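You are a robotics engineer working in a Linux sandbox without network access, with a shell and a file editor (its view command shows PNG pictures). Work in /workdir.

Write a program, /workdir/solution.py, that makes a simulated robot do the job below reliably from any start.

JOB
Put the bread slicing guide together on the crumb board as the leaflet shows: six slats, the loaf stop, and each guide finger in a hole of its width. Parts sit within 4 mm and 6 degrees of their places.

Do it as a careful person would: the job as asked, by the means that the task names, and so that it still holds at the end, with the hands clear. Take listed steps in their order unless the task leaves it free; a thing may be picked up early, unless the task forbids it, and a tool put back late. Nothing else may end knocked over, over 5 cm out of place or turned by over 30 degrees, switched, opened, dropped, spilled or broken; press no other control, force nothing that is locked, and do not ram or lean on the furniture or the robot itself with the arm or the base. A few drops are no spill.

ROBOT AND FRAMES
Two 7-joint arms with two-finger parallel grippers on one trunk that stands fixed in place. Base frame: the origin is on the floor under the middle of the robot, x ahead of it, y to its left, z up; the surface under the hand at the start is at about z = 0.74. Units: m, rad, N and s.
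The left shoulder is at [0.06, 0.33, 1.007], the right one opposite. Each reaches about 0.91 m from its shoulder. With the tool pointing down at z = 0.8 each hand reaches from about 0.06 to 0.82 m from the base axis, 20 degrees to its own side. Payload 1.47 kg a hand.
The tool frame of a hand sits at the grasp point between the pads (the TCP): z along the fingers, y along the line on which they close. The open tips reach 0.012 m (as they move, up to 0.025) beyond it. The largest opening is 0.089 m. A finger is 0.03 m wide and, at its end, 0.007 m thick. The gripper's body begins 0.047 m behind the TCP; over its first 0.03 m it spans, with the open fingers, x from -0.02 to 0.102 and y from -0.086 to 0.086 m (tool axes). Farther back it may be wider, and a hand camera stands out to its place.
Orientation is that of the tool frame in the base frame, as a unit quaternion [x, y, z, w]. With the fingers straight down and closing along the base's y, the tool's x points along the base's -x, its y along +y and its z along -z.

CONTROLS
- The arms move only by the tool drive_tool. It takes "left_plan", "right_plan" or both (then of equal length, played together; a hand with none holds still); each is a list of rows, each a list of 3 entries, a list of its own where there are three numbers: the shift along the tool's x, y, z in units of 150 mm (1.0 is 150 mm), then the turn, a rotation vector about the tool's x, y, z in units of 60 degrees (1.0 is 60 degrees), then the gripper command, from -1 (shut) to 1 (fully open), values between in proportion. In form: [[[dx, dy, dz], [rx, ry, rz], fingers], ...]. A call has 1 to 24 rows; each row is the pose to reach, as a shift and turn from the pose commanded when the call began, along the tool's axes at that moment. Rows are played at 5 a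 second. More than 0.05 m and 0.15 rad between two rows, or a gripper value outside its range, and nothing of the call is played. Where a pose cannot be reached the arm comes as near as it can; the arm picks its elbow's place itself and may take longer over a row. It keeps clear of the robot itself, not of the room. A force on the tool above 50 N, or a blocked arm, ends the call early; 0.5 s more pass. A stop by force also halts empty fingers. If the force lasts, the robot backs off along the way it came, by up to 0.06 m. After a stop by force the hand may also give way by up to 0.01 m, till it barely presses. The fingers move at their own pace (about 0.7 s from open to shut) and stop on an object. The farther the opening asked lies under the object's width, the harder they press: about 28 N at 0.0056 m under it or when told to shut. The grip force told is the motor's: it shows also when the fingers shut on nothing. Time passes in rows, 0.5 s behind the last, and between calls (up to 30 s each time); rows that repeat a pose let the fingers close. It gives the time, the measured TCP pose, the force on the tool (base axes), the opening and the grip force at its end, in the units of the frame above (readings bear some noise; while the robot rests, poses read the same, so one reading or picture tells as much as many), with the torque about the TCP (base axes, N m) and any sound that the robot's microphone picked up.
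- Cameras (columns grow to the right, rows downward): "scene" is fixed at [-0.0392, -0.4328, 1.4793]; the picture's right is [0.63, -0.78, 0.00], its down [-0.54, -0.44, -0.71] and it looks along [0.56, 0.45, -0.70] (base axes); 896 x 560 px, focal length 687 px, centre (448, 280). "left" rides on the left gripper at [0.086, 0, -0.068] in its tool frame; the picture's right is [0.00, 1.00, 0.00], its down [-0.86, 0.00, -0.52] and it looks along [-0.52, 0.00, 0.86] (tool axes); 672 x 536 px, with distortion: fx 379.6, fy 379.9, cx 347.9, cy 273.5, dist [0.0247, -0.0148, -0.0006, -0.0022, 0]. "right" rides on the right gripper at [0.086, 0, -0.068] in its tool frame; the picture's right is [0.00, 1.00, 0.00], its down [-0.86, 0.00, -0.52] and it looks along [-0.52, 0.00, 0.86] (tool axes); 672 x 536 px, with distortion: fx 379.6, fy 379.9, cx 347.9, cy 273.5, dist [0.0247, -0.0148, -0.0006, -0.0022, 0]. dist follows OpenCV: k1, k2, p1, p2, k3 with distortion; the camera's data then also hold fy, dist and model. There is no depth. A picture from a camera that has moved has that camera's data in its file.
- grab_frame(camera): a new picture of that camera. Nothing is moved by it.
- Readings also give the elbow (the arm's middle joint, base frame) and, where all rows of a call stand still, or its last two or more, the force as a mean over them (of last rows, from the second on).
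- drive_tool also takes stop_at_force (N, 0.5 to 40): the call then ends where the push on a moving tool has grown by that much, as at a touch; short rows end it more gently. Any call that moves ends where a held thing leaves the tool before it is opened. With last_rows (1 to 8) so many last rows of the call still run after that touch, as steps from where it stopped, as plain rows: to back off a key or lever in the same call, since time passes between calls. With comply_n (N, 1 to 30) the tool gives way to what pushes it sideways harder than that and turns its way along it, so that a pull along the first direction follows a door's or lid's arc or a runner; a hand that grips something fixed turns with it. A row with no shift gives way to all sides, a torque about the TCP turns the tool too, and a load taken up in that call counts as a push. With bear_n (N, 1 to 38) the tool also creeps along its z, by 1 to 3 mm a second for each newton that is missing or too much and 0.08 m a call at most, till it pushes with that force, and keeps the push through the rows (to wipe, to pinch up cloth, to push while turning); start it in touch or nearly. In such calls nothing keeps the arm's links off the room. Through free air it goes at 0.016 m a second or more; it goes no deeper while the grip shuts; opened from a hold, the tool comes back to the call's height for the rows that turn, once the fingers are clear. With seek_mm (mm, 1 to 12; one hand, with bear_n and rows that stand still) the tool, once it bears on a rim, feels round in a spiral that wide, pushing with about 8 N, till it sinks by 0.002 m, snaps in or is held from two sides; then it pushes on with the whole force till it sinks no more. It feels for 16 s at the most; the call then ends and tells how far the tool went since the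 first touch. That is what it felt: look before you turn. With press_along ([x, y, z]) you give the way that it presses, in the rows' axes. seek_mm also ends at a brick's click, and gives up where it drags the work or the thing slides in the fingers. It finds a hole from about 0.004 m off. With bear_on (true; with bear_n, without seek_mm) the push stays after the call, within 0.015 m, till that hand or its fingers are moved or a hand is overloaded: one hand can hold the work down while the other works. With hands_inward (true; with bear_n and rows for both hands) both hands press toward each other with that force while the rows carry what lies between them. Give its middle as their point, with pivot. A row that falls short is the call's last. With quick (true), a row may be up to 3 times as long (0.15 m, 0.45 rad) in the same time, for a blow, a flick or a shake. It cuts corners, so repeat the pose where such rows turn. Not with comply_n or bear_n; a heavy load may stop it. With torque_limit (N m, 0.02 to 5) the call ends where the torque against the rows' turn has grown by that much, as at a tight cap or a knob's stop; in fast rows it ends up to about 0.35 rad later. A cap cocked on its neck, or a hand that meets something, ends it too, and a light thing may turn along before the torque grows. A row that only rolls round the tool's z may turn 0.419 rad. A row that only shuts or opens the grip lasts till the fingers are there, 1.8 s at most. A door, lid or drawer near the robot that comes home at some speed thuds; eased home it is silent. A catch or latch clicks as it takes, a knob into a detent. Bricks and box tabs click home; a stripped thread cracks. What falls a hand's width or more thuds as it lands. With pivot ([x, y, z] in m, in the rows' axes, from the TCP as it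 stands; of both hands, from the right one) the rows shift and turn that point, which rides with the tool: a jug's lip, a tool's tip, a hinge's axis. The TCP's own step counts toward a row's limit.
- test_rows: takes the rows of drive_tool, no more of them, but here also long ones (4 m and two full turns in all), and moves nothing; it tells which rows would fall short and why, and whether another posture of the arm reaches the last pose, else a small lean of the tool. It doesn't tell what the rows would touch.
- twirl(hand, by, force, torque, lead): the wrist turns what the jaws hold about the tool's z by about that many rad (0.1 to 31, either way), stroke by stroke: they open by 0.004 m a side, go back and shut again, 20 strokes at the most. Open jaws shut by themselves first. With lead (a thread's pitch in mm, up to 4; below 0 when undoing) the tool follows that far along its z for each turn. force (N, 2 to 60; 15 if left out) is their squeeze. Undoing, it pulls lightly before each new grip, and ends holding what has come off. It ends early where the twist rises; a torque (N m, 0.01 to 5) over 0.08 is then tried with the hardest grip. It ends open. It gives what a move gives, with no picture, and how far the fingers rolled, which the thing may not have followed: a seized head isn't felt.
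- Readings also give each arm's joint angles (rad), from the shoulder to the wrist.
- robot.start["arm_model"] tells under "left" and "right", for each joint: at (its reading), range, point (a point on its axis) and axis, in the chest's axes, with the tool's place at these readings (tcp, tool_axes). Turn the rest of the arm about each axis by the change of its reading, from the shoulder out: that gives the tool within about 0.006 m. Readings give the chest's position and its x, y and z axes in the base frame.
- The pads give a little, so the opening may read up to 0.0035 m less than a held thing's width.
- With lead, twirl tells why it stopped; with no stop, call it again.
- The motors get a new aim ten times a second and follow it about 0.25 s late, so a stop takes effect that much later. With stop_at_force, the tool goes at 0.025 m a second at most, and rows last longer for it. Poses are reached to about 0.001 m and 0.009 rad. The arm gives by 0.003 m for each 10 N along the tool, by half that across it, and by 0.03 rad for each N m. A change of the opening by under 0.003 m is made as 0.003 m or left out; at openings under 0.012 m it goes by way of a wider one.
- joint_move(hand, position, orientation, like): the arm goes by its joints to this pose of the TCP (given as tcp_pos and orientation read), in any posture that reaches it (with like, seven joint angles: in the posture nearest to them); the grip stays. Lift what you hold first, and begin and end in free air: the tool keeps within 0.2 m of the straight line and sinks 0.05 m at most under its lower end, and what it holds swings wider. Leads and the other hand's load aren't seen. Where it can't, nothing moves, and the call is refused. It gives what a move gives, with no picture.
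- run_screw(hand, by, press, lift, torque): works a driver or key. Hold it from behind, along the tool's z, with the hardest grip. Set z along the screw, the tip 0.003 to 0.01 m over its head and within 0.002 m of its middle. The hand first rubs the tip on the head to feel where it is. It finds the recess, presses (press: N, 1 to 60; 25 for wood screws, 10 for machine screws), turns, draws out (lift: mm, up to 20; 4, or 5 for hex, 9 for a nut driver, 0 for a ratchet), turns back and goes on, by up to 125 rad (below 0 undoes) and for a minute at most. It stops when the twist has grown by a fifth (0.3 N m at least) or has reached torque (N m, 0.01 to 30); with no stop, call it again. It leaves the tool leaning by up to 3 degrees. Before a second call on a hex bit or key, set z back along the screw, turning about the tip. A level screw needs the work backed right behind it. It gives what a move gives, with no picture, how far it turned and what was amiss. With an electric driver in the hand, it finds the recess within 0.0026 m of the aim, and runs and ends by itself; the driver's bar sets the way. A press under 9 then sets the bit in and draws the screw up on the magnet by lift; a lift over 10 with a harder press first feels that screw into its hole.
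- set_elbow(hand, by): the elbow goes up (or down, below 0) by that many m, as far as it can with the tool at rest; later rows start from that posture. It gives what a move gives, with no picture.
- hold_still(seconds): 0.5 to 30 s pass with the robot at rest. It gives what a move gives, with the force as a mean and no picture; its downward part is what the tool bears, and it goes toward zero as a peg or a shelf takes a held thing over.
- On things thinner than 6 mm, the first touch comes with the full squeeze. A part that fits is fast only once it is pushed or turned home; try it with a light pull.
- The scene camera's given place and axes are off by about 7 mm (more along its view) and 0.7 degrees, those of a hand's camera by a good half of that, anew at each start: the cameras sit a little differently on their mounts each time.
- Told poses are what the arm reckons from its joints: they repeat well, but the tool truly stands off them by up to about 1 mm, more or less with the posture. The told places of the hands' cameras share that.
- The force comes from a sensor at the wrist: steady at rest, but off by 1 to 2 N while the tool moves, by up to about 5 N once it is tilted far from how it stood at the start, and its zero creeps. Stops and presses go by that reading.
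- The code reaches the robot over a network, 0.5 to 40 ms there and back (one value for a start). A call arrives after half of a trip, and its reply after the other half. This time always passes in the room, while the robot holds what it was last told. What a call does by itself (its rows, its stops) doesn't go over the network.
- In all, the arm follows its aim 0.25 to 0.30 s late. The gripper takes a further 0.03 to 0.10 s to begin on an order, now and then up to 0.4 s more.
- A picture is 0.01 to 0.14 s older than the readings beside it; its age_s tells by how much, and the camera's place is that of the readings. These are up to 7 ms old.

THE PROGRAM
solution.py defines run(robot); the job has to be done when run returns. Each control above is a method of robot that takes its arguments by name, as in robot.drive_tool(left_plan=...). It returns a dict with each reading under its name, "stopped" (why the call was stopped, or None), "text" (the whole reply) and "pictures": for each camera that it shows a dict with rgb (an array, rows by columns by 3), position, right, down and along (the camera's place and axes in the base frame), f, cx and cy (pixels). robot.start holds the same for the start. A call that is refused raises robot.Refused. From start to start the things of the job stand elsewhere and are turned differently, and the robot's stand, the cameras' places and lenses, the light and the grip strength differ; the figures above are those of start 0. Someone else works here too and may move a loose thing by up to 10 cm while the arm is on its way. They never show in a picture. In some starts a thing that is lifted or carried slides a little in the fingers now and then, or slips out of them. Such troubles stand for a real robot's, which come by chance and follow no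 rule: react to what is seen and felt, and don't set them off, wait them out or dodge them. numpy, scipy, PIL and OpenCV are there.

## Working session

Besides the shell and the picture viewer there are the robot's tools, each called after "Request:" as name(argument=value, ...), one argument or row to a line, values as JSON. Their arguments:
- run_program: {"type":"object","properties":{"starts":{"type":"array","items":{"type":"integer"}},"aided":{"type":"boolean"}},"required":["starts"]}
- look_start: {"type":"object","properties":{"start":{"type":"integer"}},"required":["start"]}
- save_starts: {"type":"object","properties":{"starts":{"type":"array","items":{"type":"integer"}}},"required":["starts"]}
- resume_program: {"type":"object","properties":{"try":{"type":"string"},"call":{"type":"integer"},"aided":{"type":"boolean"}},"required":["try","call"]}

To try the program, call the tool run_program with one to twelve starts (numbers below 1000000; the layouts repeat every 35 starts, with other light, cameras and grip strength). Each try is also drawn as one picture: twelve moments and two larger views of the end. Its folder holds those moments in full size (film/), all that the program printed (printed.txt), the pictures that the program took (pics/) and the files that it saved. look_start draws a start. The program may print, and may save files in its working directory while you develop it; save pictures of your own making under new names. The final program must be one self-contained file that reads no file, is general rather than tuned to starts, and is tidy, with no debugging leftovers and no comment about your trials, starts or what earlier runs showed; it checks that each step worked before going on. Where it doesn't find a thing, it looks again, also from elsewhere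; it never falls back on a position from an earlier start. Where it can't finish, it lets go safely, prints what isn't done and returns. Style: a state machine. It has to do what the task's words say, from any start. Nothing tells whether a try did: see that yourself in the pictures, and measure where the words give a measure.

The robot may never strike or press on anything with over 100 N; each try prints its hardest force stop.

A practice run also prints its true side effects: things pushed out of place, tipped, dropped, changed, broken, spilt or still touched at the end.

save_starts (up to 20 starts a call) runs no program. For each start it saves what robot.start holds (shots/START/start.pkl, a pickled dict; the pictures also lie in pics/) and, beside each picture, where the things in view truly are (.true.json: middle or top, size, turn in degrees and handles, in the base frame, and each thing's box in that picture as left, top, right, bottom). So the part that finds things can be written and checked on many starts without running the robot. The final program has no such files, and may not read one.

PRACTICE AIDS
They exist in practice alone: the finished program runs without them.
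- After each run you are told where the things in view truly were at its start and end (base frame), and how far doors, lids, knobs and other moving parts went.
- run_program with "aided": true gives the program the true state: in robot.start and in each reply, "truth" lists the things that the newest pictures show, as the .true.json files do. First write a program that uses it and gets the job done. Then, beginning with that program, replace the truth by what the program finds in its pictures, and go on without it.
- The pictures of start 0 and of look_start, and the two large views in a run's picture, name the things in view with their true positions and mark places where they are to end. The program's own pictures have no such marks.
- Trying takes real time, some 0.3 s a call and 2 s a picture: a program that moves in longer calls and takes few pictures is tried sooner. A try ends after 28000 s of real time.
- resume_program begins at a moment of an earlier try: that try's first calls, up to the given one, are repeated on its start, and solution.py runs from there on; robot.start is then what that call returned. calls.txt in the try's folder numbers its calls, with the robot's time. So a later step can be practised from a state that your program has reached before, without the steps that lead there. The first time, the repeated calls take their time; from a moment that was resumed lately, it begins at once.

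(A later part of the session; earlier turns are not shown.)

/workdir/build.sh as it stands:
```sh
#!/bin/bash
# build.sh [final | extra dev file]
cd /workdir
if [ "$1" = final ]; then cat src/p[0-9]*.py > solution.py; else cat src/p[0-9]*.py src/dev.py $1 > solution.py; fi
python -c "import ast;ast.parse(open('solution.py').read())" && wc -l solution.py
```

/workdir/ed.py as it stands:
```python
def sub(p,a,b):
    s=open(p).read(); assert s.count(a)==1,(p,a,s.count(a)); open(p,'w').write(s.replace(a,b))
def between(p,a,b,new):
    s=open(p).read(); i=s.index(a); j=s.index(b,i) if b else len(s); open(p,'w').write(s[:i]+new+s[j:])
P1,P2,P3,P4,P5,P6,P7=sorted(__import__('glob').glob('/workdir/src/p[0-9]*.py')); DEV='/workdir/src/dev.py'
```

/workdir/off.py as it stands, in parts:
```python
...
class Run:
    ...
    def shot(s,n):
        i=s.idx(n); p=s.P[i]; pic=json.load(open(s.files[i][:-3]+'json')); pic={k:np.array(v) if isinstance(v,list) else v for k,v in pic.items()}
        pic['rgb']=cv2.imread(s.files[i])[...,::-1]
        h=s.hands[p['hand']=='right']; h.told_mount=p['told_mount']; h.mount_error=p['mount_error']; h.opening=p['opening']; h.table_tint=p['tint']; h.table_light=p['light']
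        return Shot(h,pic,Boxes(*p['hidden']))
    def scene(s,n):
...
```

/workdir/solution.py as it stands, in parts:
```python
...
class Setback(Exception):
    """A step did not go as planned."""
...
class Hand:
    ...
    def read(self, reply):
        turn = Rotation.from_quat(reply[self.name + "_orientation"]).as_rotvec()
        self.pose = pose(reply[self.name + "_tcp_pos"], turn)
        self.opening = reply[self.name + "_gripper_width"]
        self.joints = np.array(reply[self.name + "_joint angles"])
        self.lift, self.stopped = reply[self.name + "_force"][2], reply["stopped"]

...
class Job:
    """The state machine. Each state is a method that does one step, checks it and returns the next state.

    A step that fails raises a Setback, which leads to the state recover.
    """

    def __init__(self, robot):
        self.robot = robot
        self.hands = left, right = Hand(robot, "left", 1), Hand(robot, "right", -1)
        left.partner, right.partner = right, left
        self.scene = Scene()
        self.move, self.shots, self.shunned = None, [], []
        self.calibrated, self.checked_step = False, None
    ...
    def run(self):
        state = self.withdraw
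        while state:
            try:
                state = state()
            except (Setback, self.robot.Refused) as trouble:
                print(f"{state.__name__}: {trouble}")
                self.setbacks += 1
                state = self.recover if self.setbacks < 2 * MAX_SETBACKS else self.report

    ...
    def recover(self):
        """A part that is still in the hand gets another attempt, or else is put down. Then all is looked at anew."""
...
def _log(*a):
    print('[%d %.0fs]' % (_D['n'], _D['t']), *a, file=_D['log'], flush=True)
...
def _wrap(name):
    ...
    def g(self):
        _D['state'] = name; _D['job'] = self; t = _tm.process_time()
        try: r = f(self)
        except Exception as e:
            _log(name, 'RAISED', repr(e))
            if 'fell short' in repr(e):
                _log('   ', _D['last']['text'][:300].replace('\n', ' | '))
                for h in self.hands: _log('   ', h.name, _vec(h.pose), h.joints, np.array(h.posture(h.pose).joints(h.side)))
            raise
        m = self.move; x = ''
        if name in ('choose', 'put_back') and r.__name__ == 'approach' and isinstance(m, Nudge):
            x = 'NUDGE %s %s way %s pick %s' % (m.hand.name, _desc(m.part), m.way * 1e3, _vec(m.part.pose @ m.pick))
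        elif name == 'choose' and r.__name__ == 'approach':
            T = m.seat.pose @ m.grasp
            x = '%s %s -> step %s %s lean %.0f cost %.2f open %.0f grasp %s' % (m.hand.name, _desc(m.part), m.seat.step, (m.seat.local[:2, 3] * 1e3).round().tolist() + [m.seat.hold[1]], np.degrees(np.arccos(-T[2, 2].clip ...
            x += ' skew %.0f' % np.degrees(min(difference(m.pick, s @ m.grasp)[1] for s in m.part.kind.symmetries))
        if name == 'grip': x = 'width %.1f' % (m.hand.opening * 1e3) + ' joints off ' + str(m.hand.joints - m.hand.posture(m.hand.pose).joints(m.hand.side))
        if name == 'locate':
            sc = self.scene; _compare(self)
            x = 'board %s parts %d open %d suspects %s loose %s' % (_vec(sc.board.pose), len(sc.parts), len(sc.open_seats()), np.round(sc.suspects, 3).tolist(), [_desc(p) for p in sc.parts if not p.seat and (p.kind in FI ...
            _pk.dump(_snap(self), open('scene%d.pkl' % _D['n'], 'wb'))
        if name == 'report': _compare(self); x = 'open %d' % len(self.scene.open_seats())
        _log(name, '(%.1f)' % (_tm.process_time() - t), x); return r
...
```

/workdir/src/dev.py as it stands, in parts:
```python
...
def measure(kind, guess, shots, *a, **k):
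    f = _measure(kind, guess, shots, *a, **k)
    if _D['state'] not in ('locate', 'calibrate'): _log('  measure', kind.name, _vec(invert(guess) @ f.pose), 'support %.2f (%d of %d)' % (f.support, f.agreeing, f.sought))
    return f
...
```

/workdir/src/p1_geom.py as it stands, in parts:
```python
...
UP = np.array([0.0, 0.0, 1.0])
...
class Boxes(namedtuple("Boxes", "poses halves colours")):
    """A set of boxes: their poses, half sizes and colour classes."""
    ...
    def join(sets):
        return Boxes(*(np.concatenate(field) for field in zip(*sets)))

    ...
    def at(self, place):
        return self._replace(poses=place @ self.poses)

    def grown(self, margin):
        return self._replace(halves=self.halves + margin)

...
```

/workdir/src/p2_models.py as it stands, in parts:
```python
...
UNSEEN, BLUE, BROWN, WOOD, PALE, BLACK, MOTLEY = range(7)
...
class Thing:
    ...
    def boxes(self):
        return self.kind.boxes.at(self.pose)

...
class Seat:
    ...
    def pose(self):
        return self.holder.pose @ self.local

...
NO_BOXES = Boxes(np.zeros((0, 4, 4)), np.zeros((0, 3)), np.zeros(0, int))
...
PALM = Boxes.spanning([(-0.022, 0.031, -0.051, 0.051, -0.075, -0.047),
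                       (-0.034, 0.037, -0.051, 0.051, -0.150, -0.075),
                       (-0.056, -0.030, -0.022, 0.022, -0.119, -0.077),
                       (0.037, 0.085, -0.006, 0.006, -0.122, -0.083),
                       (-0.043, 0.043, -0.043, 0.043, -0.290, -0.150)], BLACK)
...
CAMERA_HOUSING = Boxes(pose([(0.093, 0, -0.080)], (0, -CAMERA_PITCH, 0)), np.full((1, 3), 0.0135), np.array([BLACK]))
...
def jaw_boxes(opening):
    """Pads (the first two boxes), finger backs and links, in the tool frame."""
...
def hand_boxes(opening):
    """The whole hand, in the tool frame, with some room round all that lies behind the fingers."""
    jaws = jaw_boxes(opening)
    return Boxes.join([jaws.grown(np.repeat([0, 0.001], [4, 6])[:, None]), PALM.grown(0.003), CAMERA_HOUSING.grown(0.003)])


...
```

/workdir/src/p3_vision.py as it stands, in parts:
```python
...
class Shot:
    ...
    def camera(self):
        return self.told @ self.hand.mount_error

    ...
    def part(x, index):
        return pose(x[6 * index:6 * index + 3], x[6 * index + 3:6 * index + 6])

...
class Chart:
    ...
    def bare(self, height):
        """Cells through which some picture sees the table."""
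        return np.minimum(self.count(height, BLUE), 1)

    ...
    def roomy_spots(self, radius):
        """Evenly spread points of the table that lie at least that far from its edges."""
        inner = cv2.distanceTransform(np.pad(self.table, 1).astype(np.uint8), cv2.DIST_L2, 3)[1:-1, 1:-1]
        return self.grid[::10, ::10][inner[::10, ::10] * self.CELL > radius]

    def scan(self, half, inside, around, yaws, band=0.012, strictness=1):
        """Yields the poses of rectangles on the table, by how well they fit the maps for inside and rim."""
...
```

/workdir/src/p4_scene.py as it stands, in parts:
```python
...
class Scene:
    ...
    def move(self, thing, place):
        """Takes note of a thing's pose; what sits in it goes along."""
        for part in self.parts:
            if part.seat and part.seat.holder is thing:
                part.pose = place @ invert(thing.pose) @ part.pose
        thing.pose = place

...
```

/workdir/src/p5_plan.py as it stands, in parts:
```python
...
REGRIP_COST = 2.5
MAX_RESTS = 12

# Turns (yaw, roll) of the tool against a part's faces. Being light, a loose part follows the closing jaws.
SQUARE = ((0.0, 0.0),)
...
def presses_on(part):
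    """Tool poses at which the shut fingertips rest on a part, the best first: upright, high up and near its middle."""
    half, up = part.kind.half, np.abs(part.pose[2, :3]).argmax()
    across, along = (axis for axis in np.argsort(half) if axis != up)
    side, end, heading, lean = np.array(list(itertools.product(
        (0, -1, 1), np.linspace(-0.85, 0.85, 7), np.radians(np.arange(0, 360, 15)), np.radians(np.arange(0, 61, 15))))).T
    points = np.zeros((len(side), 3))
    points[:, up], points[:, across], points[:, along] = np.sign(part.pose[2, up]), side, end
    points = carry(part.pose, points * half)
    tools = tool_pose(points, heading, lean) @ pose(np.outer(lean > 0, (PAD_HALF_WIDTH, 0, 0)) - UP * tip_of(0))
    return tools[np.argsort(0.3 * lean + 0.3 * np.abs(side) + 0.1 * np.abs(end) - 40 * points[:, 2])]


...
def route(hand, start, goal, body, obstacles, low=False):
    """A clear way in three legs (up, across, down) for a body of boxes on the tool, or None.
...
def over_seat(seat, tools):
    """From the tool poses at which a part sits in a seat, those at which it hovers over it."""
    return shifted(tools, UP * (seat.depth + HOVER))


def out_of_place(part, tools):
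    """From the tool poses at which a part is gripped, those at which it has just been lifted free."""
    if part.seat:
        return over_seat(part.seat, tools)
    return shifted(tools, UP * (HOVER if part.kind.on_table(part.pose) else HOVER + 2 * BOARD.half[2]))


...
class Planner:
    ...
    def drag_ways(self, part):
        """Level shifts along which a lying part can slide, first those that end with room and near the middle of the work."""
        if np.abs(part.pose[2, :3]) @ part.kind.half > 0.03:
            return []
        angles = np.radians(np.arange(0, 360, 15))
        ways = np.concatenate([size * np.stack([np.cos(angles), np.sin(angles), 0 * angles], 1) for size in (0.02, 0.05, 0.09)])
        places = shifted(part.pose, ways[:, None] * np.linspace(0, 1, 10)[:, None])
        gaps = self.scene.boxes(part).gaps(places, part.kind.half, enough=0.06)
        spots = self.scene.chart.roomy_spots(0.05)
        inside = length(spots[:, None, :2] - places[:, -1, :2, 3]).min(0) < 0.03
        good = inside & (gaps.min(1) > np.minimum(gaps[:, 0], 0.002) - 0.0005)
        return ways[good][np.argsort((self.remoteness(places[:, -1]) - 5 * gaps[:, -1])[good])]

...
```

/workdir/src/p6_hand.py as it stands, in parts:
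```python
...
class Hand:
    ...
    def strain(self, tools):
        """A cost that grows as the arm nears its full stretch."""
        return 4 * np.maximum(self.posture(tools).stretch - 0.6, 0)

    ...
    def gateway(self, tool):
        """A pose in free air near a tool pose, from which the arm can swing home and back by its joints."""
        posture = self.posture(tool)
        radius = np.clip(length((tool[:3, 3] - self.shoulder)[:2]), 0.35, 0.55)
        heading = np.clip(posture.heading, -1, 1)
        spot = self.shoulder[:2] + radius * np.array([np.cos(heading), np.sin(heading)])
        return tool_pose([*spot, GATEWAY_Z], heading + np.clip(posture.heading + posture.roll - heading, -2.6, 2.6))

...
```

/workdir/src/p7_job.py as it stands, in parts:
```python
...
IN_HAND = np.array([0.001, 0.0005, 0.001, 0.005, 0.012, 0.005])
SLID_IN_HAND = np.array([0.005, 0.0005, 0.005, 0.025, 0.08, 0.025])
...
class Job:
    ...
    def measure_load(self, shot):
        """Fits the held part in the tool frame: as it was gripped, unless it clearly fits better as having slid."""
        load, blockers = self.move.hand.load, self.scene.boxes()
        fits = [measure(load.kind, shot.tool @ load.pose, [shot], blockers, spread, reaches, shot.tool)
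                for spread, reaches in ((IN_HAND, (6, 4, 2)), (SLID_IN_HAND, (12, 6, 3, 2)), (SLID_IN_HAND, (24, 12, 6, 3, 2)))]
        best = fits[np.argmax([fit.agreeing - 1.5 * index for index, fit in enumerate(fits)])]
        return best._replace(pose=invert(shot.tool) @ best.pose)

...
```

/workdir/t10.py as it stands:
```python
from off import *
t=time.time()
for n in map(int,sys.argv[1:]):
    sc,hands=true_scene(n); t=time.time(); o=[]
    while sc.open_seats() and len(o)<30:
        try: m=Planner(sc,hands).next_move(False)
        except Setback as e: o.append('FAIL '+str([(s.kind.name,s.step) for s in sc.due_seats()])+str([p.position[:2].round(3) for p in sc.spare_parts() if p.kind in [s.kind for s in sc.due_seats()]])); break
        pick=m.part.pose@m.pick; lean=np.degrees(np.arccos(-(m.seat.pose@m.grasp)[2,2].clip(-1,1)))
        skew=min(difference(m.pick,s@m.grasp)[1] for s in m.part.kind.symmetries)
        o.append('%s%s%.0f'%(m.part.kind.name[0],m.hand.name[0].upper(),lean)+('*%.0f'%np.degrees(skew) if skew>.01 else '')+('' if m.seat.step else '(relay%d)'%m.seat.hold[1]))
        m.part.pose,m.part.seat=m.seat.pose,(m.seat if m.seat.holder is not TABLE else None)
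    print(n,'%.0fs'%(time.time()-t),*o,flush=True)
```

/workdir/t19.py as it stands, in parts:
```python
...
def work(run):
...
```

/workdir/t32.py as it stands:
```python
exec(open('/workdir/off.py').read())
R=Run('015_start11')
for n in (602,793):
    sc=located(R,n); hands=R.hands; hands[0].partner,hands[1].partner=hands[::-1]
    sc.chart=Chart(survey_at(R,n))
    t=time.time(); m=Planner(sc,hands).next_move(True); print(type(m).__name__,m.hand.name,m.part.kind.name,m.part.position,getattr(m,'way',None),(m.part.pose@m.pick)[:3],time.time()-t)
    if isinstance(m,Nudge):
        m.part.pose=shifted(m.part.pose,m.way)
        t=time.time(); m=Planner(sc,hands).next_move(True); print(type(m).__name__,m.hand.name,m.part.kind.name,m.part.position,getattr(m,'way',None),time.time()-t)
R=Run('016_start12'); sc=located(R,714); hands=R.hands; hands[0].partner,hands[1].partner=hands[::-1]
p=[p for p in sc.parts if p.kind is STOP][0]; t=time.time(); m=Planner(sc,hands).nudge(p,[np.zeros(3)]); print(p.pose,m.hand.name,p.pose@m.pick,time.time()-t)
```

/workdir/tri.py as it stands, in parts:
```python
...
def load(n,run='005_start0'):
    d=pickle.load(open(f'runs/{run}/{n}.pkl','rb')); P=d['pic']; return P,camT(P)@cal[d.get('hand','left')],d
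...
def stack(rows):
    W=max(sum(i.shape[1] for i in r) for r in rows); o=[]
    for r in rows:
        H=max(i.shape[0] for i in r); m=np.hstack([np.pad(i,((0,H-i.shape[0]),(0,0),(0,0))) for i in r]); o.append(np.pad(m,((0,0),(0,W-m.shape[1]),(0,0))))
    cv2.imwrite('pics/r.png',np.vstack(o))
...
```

```bash
cd /workdir && tail -6 o0.txt | cut -c1-200; python - <<'E'
from ed import *
sub(P7,'''    A step that fails raises a Setback, which leads to the state recover.
''','''    A step that fails raises a Setback. That, a refused call or any other error leads to the state recover.
''')
sub(P7,"except (Setback, self.robot.Refused) as trouble:","except Exception as trouble:")
sub(DEV,"""            _log(name, 'RAISED', repr(e))
""","""            _log(name, 'RAISED', repr(e))
            if not isinstance(e, Setback): _log('UNEXPECTED', _tb.format_exc())
""")
E
./build.sh final; awk 'length>124{print FILENAME": "FNR": "length}' src/p[0-9]*.py; python - <<'E'
import ast,re,collections
s=open('/workdir/solution.py').read(); t=ast.parse(s)
names=set()
for n in ast.walk(t):
    if isinstance(n,(ast.FunctionDef,ast.ClassDef)): names.add(n.name)
    if isinstance(n,ast.Name) and isinstance(n.ctx,ast.Store): names.add(n.id)
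    if isinstance(n,ast.Attribute) and isinstance(n.ctx,ast.Store): names.add(n.attr)
    if isinstance(n,ast.arg): names.add(n.arg)
    if isinstance(n,ast.alias): names.add(n.asname or n.name)
loads=collections.Counter(n.id if isinstance(n,ast.Name) else n.attr for n in ast.walk(t) if isinstance(n,(ast.Name,ast.Attribute)) and isinstance(n.ctx,ast.Load))
print([n for n in names if not loads[n]])
for f in ast.walk(t):
    if isinstance(f,ast.FunctionDef):
        st={n.id for n in ast.walk(f) if isinstance(n,ast.Name) and isinstance(n.ctx,ast.Store)}|{a.arg for a in f.args.args}
        ld={n.id for n in ast.walk(f) if isinstance(n,ast.Name) and isinstance(n.ctx,ast.Load)}
        if st-ld-{'_'}: print(f.name,st-ld-{'_'})
E
```

```text
12 5s sL0 sL10 sL10 sR10 sL10 sL10 lL0 wL0 wL0 mL0 mL0 nL0 nL0 wR0 wR0 mR0 mR0 nR0 nR0
13 7s sL0 sL10 sR10 sL10 sR10 sL10 lL10 wL0 mL0 mL0 wL0 nL0 nL0 wR0 wR0 mR0 mR0 nR0 nR10
14 6s sL0 sL10 sL10 sL10 sL10 sR40*10 lL0 wL0 mL0 wL10 mL20 nL0 nL0 wR0 wR0 mR0 mR10 nR0 nR10
15 5s sR0 sL0 sL10 sR10 sL10 sL10 lR30 wL0 mL0 wL0 mL0 nL0 nL0 wR0 wR0 mR0 mR0 nR0 nR0
16 5s sL0 sL10 sR10 sR10 sR40 sL20*10 lR20 wR0 wR0 mR0 mR0 nR0 nR0 wL0 wL0 mL0 mL0 nL0 nL0
17 8s sL0 sL10 sL10 sR10 sL10 sR10 lL0 wR0 wR0 mR0 mR0 nL0 nL0 wL0 wL0 mL0 mL0 nR0 nL0
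1903 solution.py
src/p3_vision.py: 111: 125
src/p4_scene.py: 117: 129
src/p4_scene.py: 136: 125
src/p5_plan.py: 258: 126
src/p5_plan.py: 310: 131
src/p5_plan.py: 362: 126
src/p5_plan.py: 366: 128
src/p6_hand.py: 134: 127
src/p7_job.py: 233: 128
['_', '__init__']
```

```bash
cd /workdir && awk 'length>120{print FILENAME":"FNR": "$0}' src/p[0-9]*.py; grep -n "except" src/p7_job.py
```

```text
src/p2_models.py:187:     for start, end, half_width in ((joint, np.array([0, 0.02, -0.076]), 0.014), (joint, knee, 0.012), (knee, pivot, 0.007)):
src/p2_models.py:198:     return Boxes.join([jaws.grown(np.repeat([0, 0.001], [4, 6])[:, None]), PALM.grown(0.003), CAMERA_HOUSING.grown(0.003)])
src/p2_models.py:239:         return [float(angle) for angle in (-side * self.heading, self.lean, 0, self.fold, 0, self.bend, side * self.roll)]
src/p3_vision.py:105:         clear = ~np.isin(classes, (UNSEEN, BLACK)) & (blockers.grown(0.002).entries(self.camera[:3, 3], points) > 1).all(1)
src/p3_vision.py:111:         entries = known.grown(np.where(known.colours == colour, 0.0015, -0.001)[:, None]).entries(self.camera[:3, 3], points)
src/p3_vision.py:137:         points, lines, pixels, normals, tangents = (field[clear] for field in (points, lines, pixels, normals, tangents))
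src/p4_scene.py:75:         """Measures a thing again near where it was, and takes note if most of its edges in view agree. Gives the fit."""
src/p4_scene.py:77:         fit = max((measure(thing.kind, guess, shots, blockers, spread, reaches) for reaches in ((4, 3, 2), (8, 5, 3, 2))),
src/p4_scene.py:117:         seated = Boxes.join([NO_BOXES] + [part.kind.boxes.at(part.seat.local) for part in self.parts if part.seat in self.seats])
src/p4_scene.py:136:         for spot in itertools.islice(chart.scan(front, solid, chart.bare(0), np.radians(np.arange(-30, 31, 2)), 0.02, 4), 1):
src/p4_scene.py:159:         """Checks that a part sits in its seat and has not come to rest higher up; by colour where its edges are faint."""
src/p5_plan.py:66:         (0, -1, 1), np.linspace(-0.85, 0.85, 7), np.radians(np.arange(0, 360, 15)), np.radians(np.arange(0, 61, 15))))).T
src/p5_plan.py:258:         return np.where(hand.reaches(tools) & hand.reaches(over_seat(seat, tools)), grasps.costs + hand.strain(tools), np.inf)
src/p5_plan.py:310:         return route(move.hand, out_of_place(part, part.pose @ move.pick), over_seat(seat, seat.pose @ move.grasp), loaded, others)
src/p5_plan.py:352:         floors = pose(self.scene.chart.roomy_spots(0.09)[:, None], np.outer(np.pi * np.arange(4) / 4, UP)).reshape(-1, 4, 4)
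src/p5_plan.py:362:         """Level shifts along which a lying part can slide, first those that end with room and near the middle of the work."""
src/p5_plan.py:366:         ways = np.concatenate([size * np.stack([np.cos(angles), np.sin(angles), 0 * angles], 1) for size in (0.02, 0.05, 0.09)])
src/p5_plan.py:392:         """The move of a part that is in the hand, made to fit how it lies there: to one of the seats, or else the table."""
src/p6_hand.py:122:         """Shuts the jaws; tells whether they met something of that width. A yielding hand gives way to what won't move."""
src/p6_hand.py:134:         """Goes along a path, by about pace (m) a row, and comes to rest at its end. Down among the things it feels its way."""
src/p6_hand.py:193:         """Takes the empty hand up and out of the other's way. A twisted arm may fall short on the way to its gateway."""
src/p7_job.py:208:         """Yields poses near the seat that the hand gets to, first those where its load stands out from what is behind."""
src/p7_job.py:233:                 for spread, reaches in ((IN_HAND, (6, 4, 2)), (SLID_IN_HAND, (12, 6, 3, 2)), (SLID_IN_HAND, (24, 12, 6, 3, 2)))]
38:            except Exception as trouble:
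```

```bash
cd /workdir && python - <<'E'
from ed import *
sub(P2,"""    for start, end, half_width in ((joint, np.array([0, 0.02, -0.076]), 0.014), (joint, knee, 0.012), (knee, pivot, 0.007)):
""","""    root = np.array([0, 0.02, -0.076])
    for start, end, half_width in ((joint, root, 0.014), (joint, knee, 0.012), (knee, pivot, 0.007)):
""")
sub(P2,"""    jaws = jaw_boxes(opening)
    return Boxes.join([jaws.grown(np.repeat([0, 0.001], [4, 6])[:, None]), PALM.grown(0.003), CAMERA_HOUSING.grown(0.003)])
""","""    jaws = jaw_boxes(opening).grown(np.repeat([0, 0.001], [4, 6])[:, None])
    return Boxes.join([jaws, PALM.grown(0.003), CAMERA_HOUSING.grown(0.003)])
""")
sub(P2,"""        return [float(angle) for angle in (-side * self.heading, self.lean, 0, self.fold, 0, self.bend, side * self.roll)]
""","""        return np.array([-side * self.heading, self.lean, 0, self.fold, 0, self.bend, side * self.roll]).tolist()
""")
sub(P3,"""        clear = ~np.isin(classes, (UNSEEN, BLACK)) & (blockers.grown(0.002).entries(self.camera[:3, 3], points) > 1).all(1)
""","""        entries = blockers.grown(0.002).entries(self.camera[:3, 3], points)
        clear = ~np.isin(classes, (UNSEEN, BLACK)) & (entries > 1).all(1)
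""")
sub(P3,"""        entries = known.grown(np.where(known.colours == colour, 0.0015, -0.001)[:, None]).entries(self.camera[:3, 3], points)
""","""        margins = np.where(known.colours == colour, 0.0015, -0.001)
        entries = known.grown(margins[:, None]).entries(self.camera[:3, 3], points)
""")
sub(P3,"(field[clear] for field in (points, lines, pixels, normals, tangents))","(row[clear] for row in (points, lines, pixels, normals, tangents))")
sub(P4,"Measures a thing again near where it was, and takes note if most of its edges in view agree. Gives the fit.","Measures a thing again near where it was, and takes note if most edges in view agree. Gives the fit.")
sub(P4,"""        fit = max((measure(thing.kind, guess, shots, blockers, spread, reaches) for reaches in ((4, 3, 2), (8, 5, 3, 2))),
                  key=lambda fit: fit.support)
""","""        fits = [measure(thing.kind, guess, shots, blockers, spread, reaches) for reaches in ((4, 3, 2), (8, 5, 3, 2))]
        fit = max(fits, key=lambda fit: fit.support)
""")
sub(P4,"""        seated = Boxes.join([NO_BOXES] + [part.kind.boxes.at(part.seat.local) for part in self.parts if part.seat in self.seats])
""","""        filled = [part.seat for part in self.parts if part.seat in self.seats]
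        seated = Boxes.join([NO_BOXES] + [seat.kind.boxes.at(seat.local) for seat in filled])
""")
sub(P4,"""        for spot in itertools.islice(chart.scan(front, solid, chart.bare(0), np.radians(np.arange(-30, 31, 2)), 0.02, 4), 1):
""","""        spots = chart.scan(front, solid, chart.bare(0), np.radians(np.arange(-30, 31, 2)), band=0.02, strictness=4)
        for spot in itertools.islice(spots, 1):
""")
sub(P4,"Checks that a part sits in its seat and has not come to rest higher up; by colour where its edges are faint.","Checks that a part sits in its seat, and not higher up; by colour where its edges are faint.")
sub(P5,"""    side, end, heading, lean = np.array(list(itertools.product(
        (0, -1, 1), np.linspace(-0.85, 0.85, 7), np.radians(np.arange(0, 360, 15)), np.radians(np.arange(0, 61, 15))))).T
""","""    side, end, heading, lean = np.array(list(itertools.product(
        (0, -1, 1), np.linspace(-0.85, 0.85, 7), HEADINGS, np.radians(np.arange(0, 61, 15))))).T
""")
sub(P5,"MAX_RESTS = 12\n","MAX_RESTS = 12\nHEADINGS = np.radians(np.arange(0, 360, 15))\n")
sub(P5,"""        return np.where(hand.reaches(tools) & hand.reaches(over_seat(seat, tools)), grasps.costs + hand.strain(tools), np.inf)
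""","""        reached = hand.reaches(tools) & hand.reaches(over_seat(seat, tools))
        return np.where(reached, grasps.costs + hand.strain(tools), np.inf)
""")
sub(P5,"""        return route(move.hand, out_of_place(part, part.pose @ move.pick), over_seat(seat, seat.pose @ move.grasp), loaded, others)
""","""        start, goal = out_of_place(part, part.pose @ move.pick), over_seat(seat, seat.pose @ move.grasp)
        return route(move.hand, start, goal, loaded, others)
""")
sub(P5,"""        floors = pose(self.scene.chart.roomy_spots(0.09)[:, None], np.outer(np.pi * np.arange(4) / 4, UP)).reshape(-1, 4, 4)
""","""        spots = self.scene.chart.roomy_spots(0.09)
        floors = pose(spots[:, None], np.outer(np.pi * np.arange(4) / 4, UP)).reshape(-1, 4, 4)
""")
sub(P5,"Level shifts along which a lying part can slide, first those that end with room and near the middle of the work.","Level shifts along which a lying part can slide, first those that end with room and near the work.")
sub(P5,"""        angles = np.radians(np.arange(0, 360, 15))
        ways = np.concatenate([size * np.stack([np.cos(angles), np.sin(angles), 0 * angles], 1) for size in (0.02, 0.05, 0.09)])
""","""        directions = pose(turn=np.outer(HEADINGS, UP))[:, :3, 0]
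        ways = np.concatenate([size * directions for size in (0.02, 0.05, 0.09)])
""")
sub(P5,"The move of a part that is in the hand, made to fit how it lies there: to one of the seats, or else the table.","The move of a held part, made to fit how it lies in the hand: to one of the seats, or else the table.")
sub(P6,"Shuts the jaws; tells whether they met something of that width. A yielding hand gives way to what won't move.","Shuts the jaws; tells whether they met something of that width. A yielding hand gives way meanwhile.")
sub(P6,"Goes along a path, by about pace (m) a row, and comes to rest at its end. Down among the things it feels its way.","Goes along a path, by about pace (m) a row, and comes to rest. Down among the things it feels its way.")
sub(P6,"Takes the empty hand up and out of the other's way. A twisted arm may fall short on the way to its gateway.","Takes the empty hand up and out of the other's way. A twisted arm may fall short of its gateway.")
sub(P7,"Yields poses near the seat that the hand gets to, first those where its load stands out from what is behind.","Yields poses near the seat that the hand gets to, first those where its load stands out from the ground.")
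sub(P7,"""        fits = [measure(load.kind, shot.tool @ load.pose, [shot], blockers, spread, reaches, shot.tool)
                for spread, reaches in ((IN_HAND, (6, 4, 2)), (SLID_IN_HAND, (12, 6, 3, 2)), (SLID_IN_HAND, (24, 12, 6, 3, 2)))]
""","""        searches = (IN_HAND, (6, 4, 2)), (SLID_IN_HAND, (12, 6, 3, 2)), (SLID_IN_HAND, (24, 12, 6, 3, 2))
        fits = [measure(load.kind, shot.tool @ load.pose, [shot], blockers, spread, reaches, shot.tool)
                for spread, reaches in searches]
""")
E
awk 'length>120{print FILENAME":"FNR": "$0}' src/p[0-9]*.py; timeout 300 python t32.py | grep -v '^ \[' | cut -c1-150; python t10.py 9 29 | cut -c1-200; mkdir -p bak/v5 && cp src/*.py bak/v5/ && ./build.sh
```

```text
Nudge right medium guide finger [ 0.7572 -0.0577  0.7461] [0.0433 0.025  0.    ] [[ 0.183   0.9659  0.183   0.7563]
Move right medium guide finger [ 0.8005 -0.0327  0.7461] None 4.006401300430298
Nudge right medium guide finger [ 0.7572 -0.0577  0.746 ] [0.0433 0.025  0.    ] [[ 0.183   0.9659  0.183   0.7561]
Move right medium guide finger [ 0.8005 -0.0327  0.746 ] None 3.75517201423645
[[ 0.0316 -0.9937 -0.1078  0.5352]
9 33s sL0 sL10 sL10 sR10 sL10 sR20*40(relay2) sL10 lL0 wL0 wL0 mL0 mL0 nL0 nL0 wR0 wR0 mR0 mR0 nR0 nR0
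29 6s sL0 sL10 sR10 sL10 sR10 sR20 lL50 wR0 wR0 mL0 mR0 nR0 nL0 wL0 mR0 wL10(relay2) wR0 mL10(relay2) mL0 nR0 nL10
2036 solution.py
```

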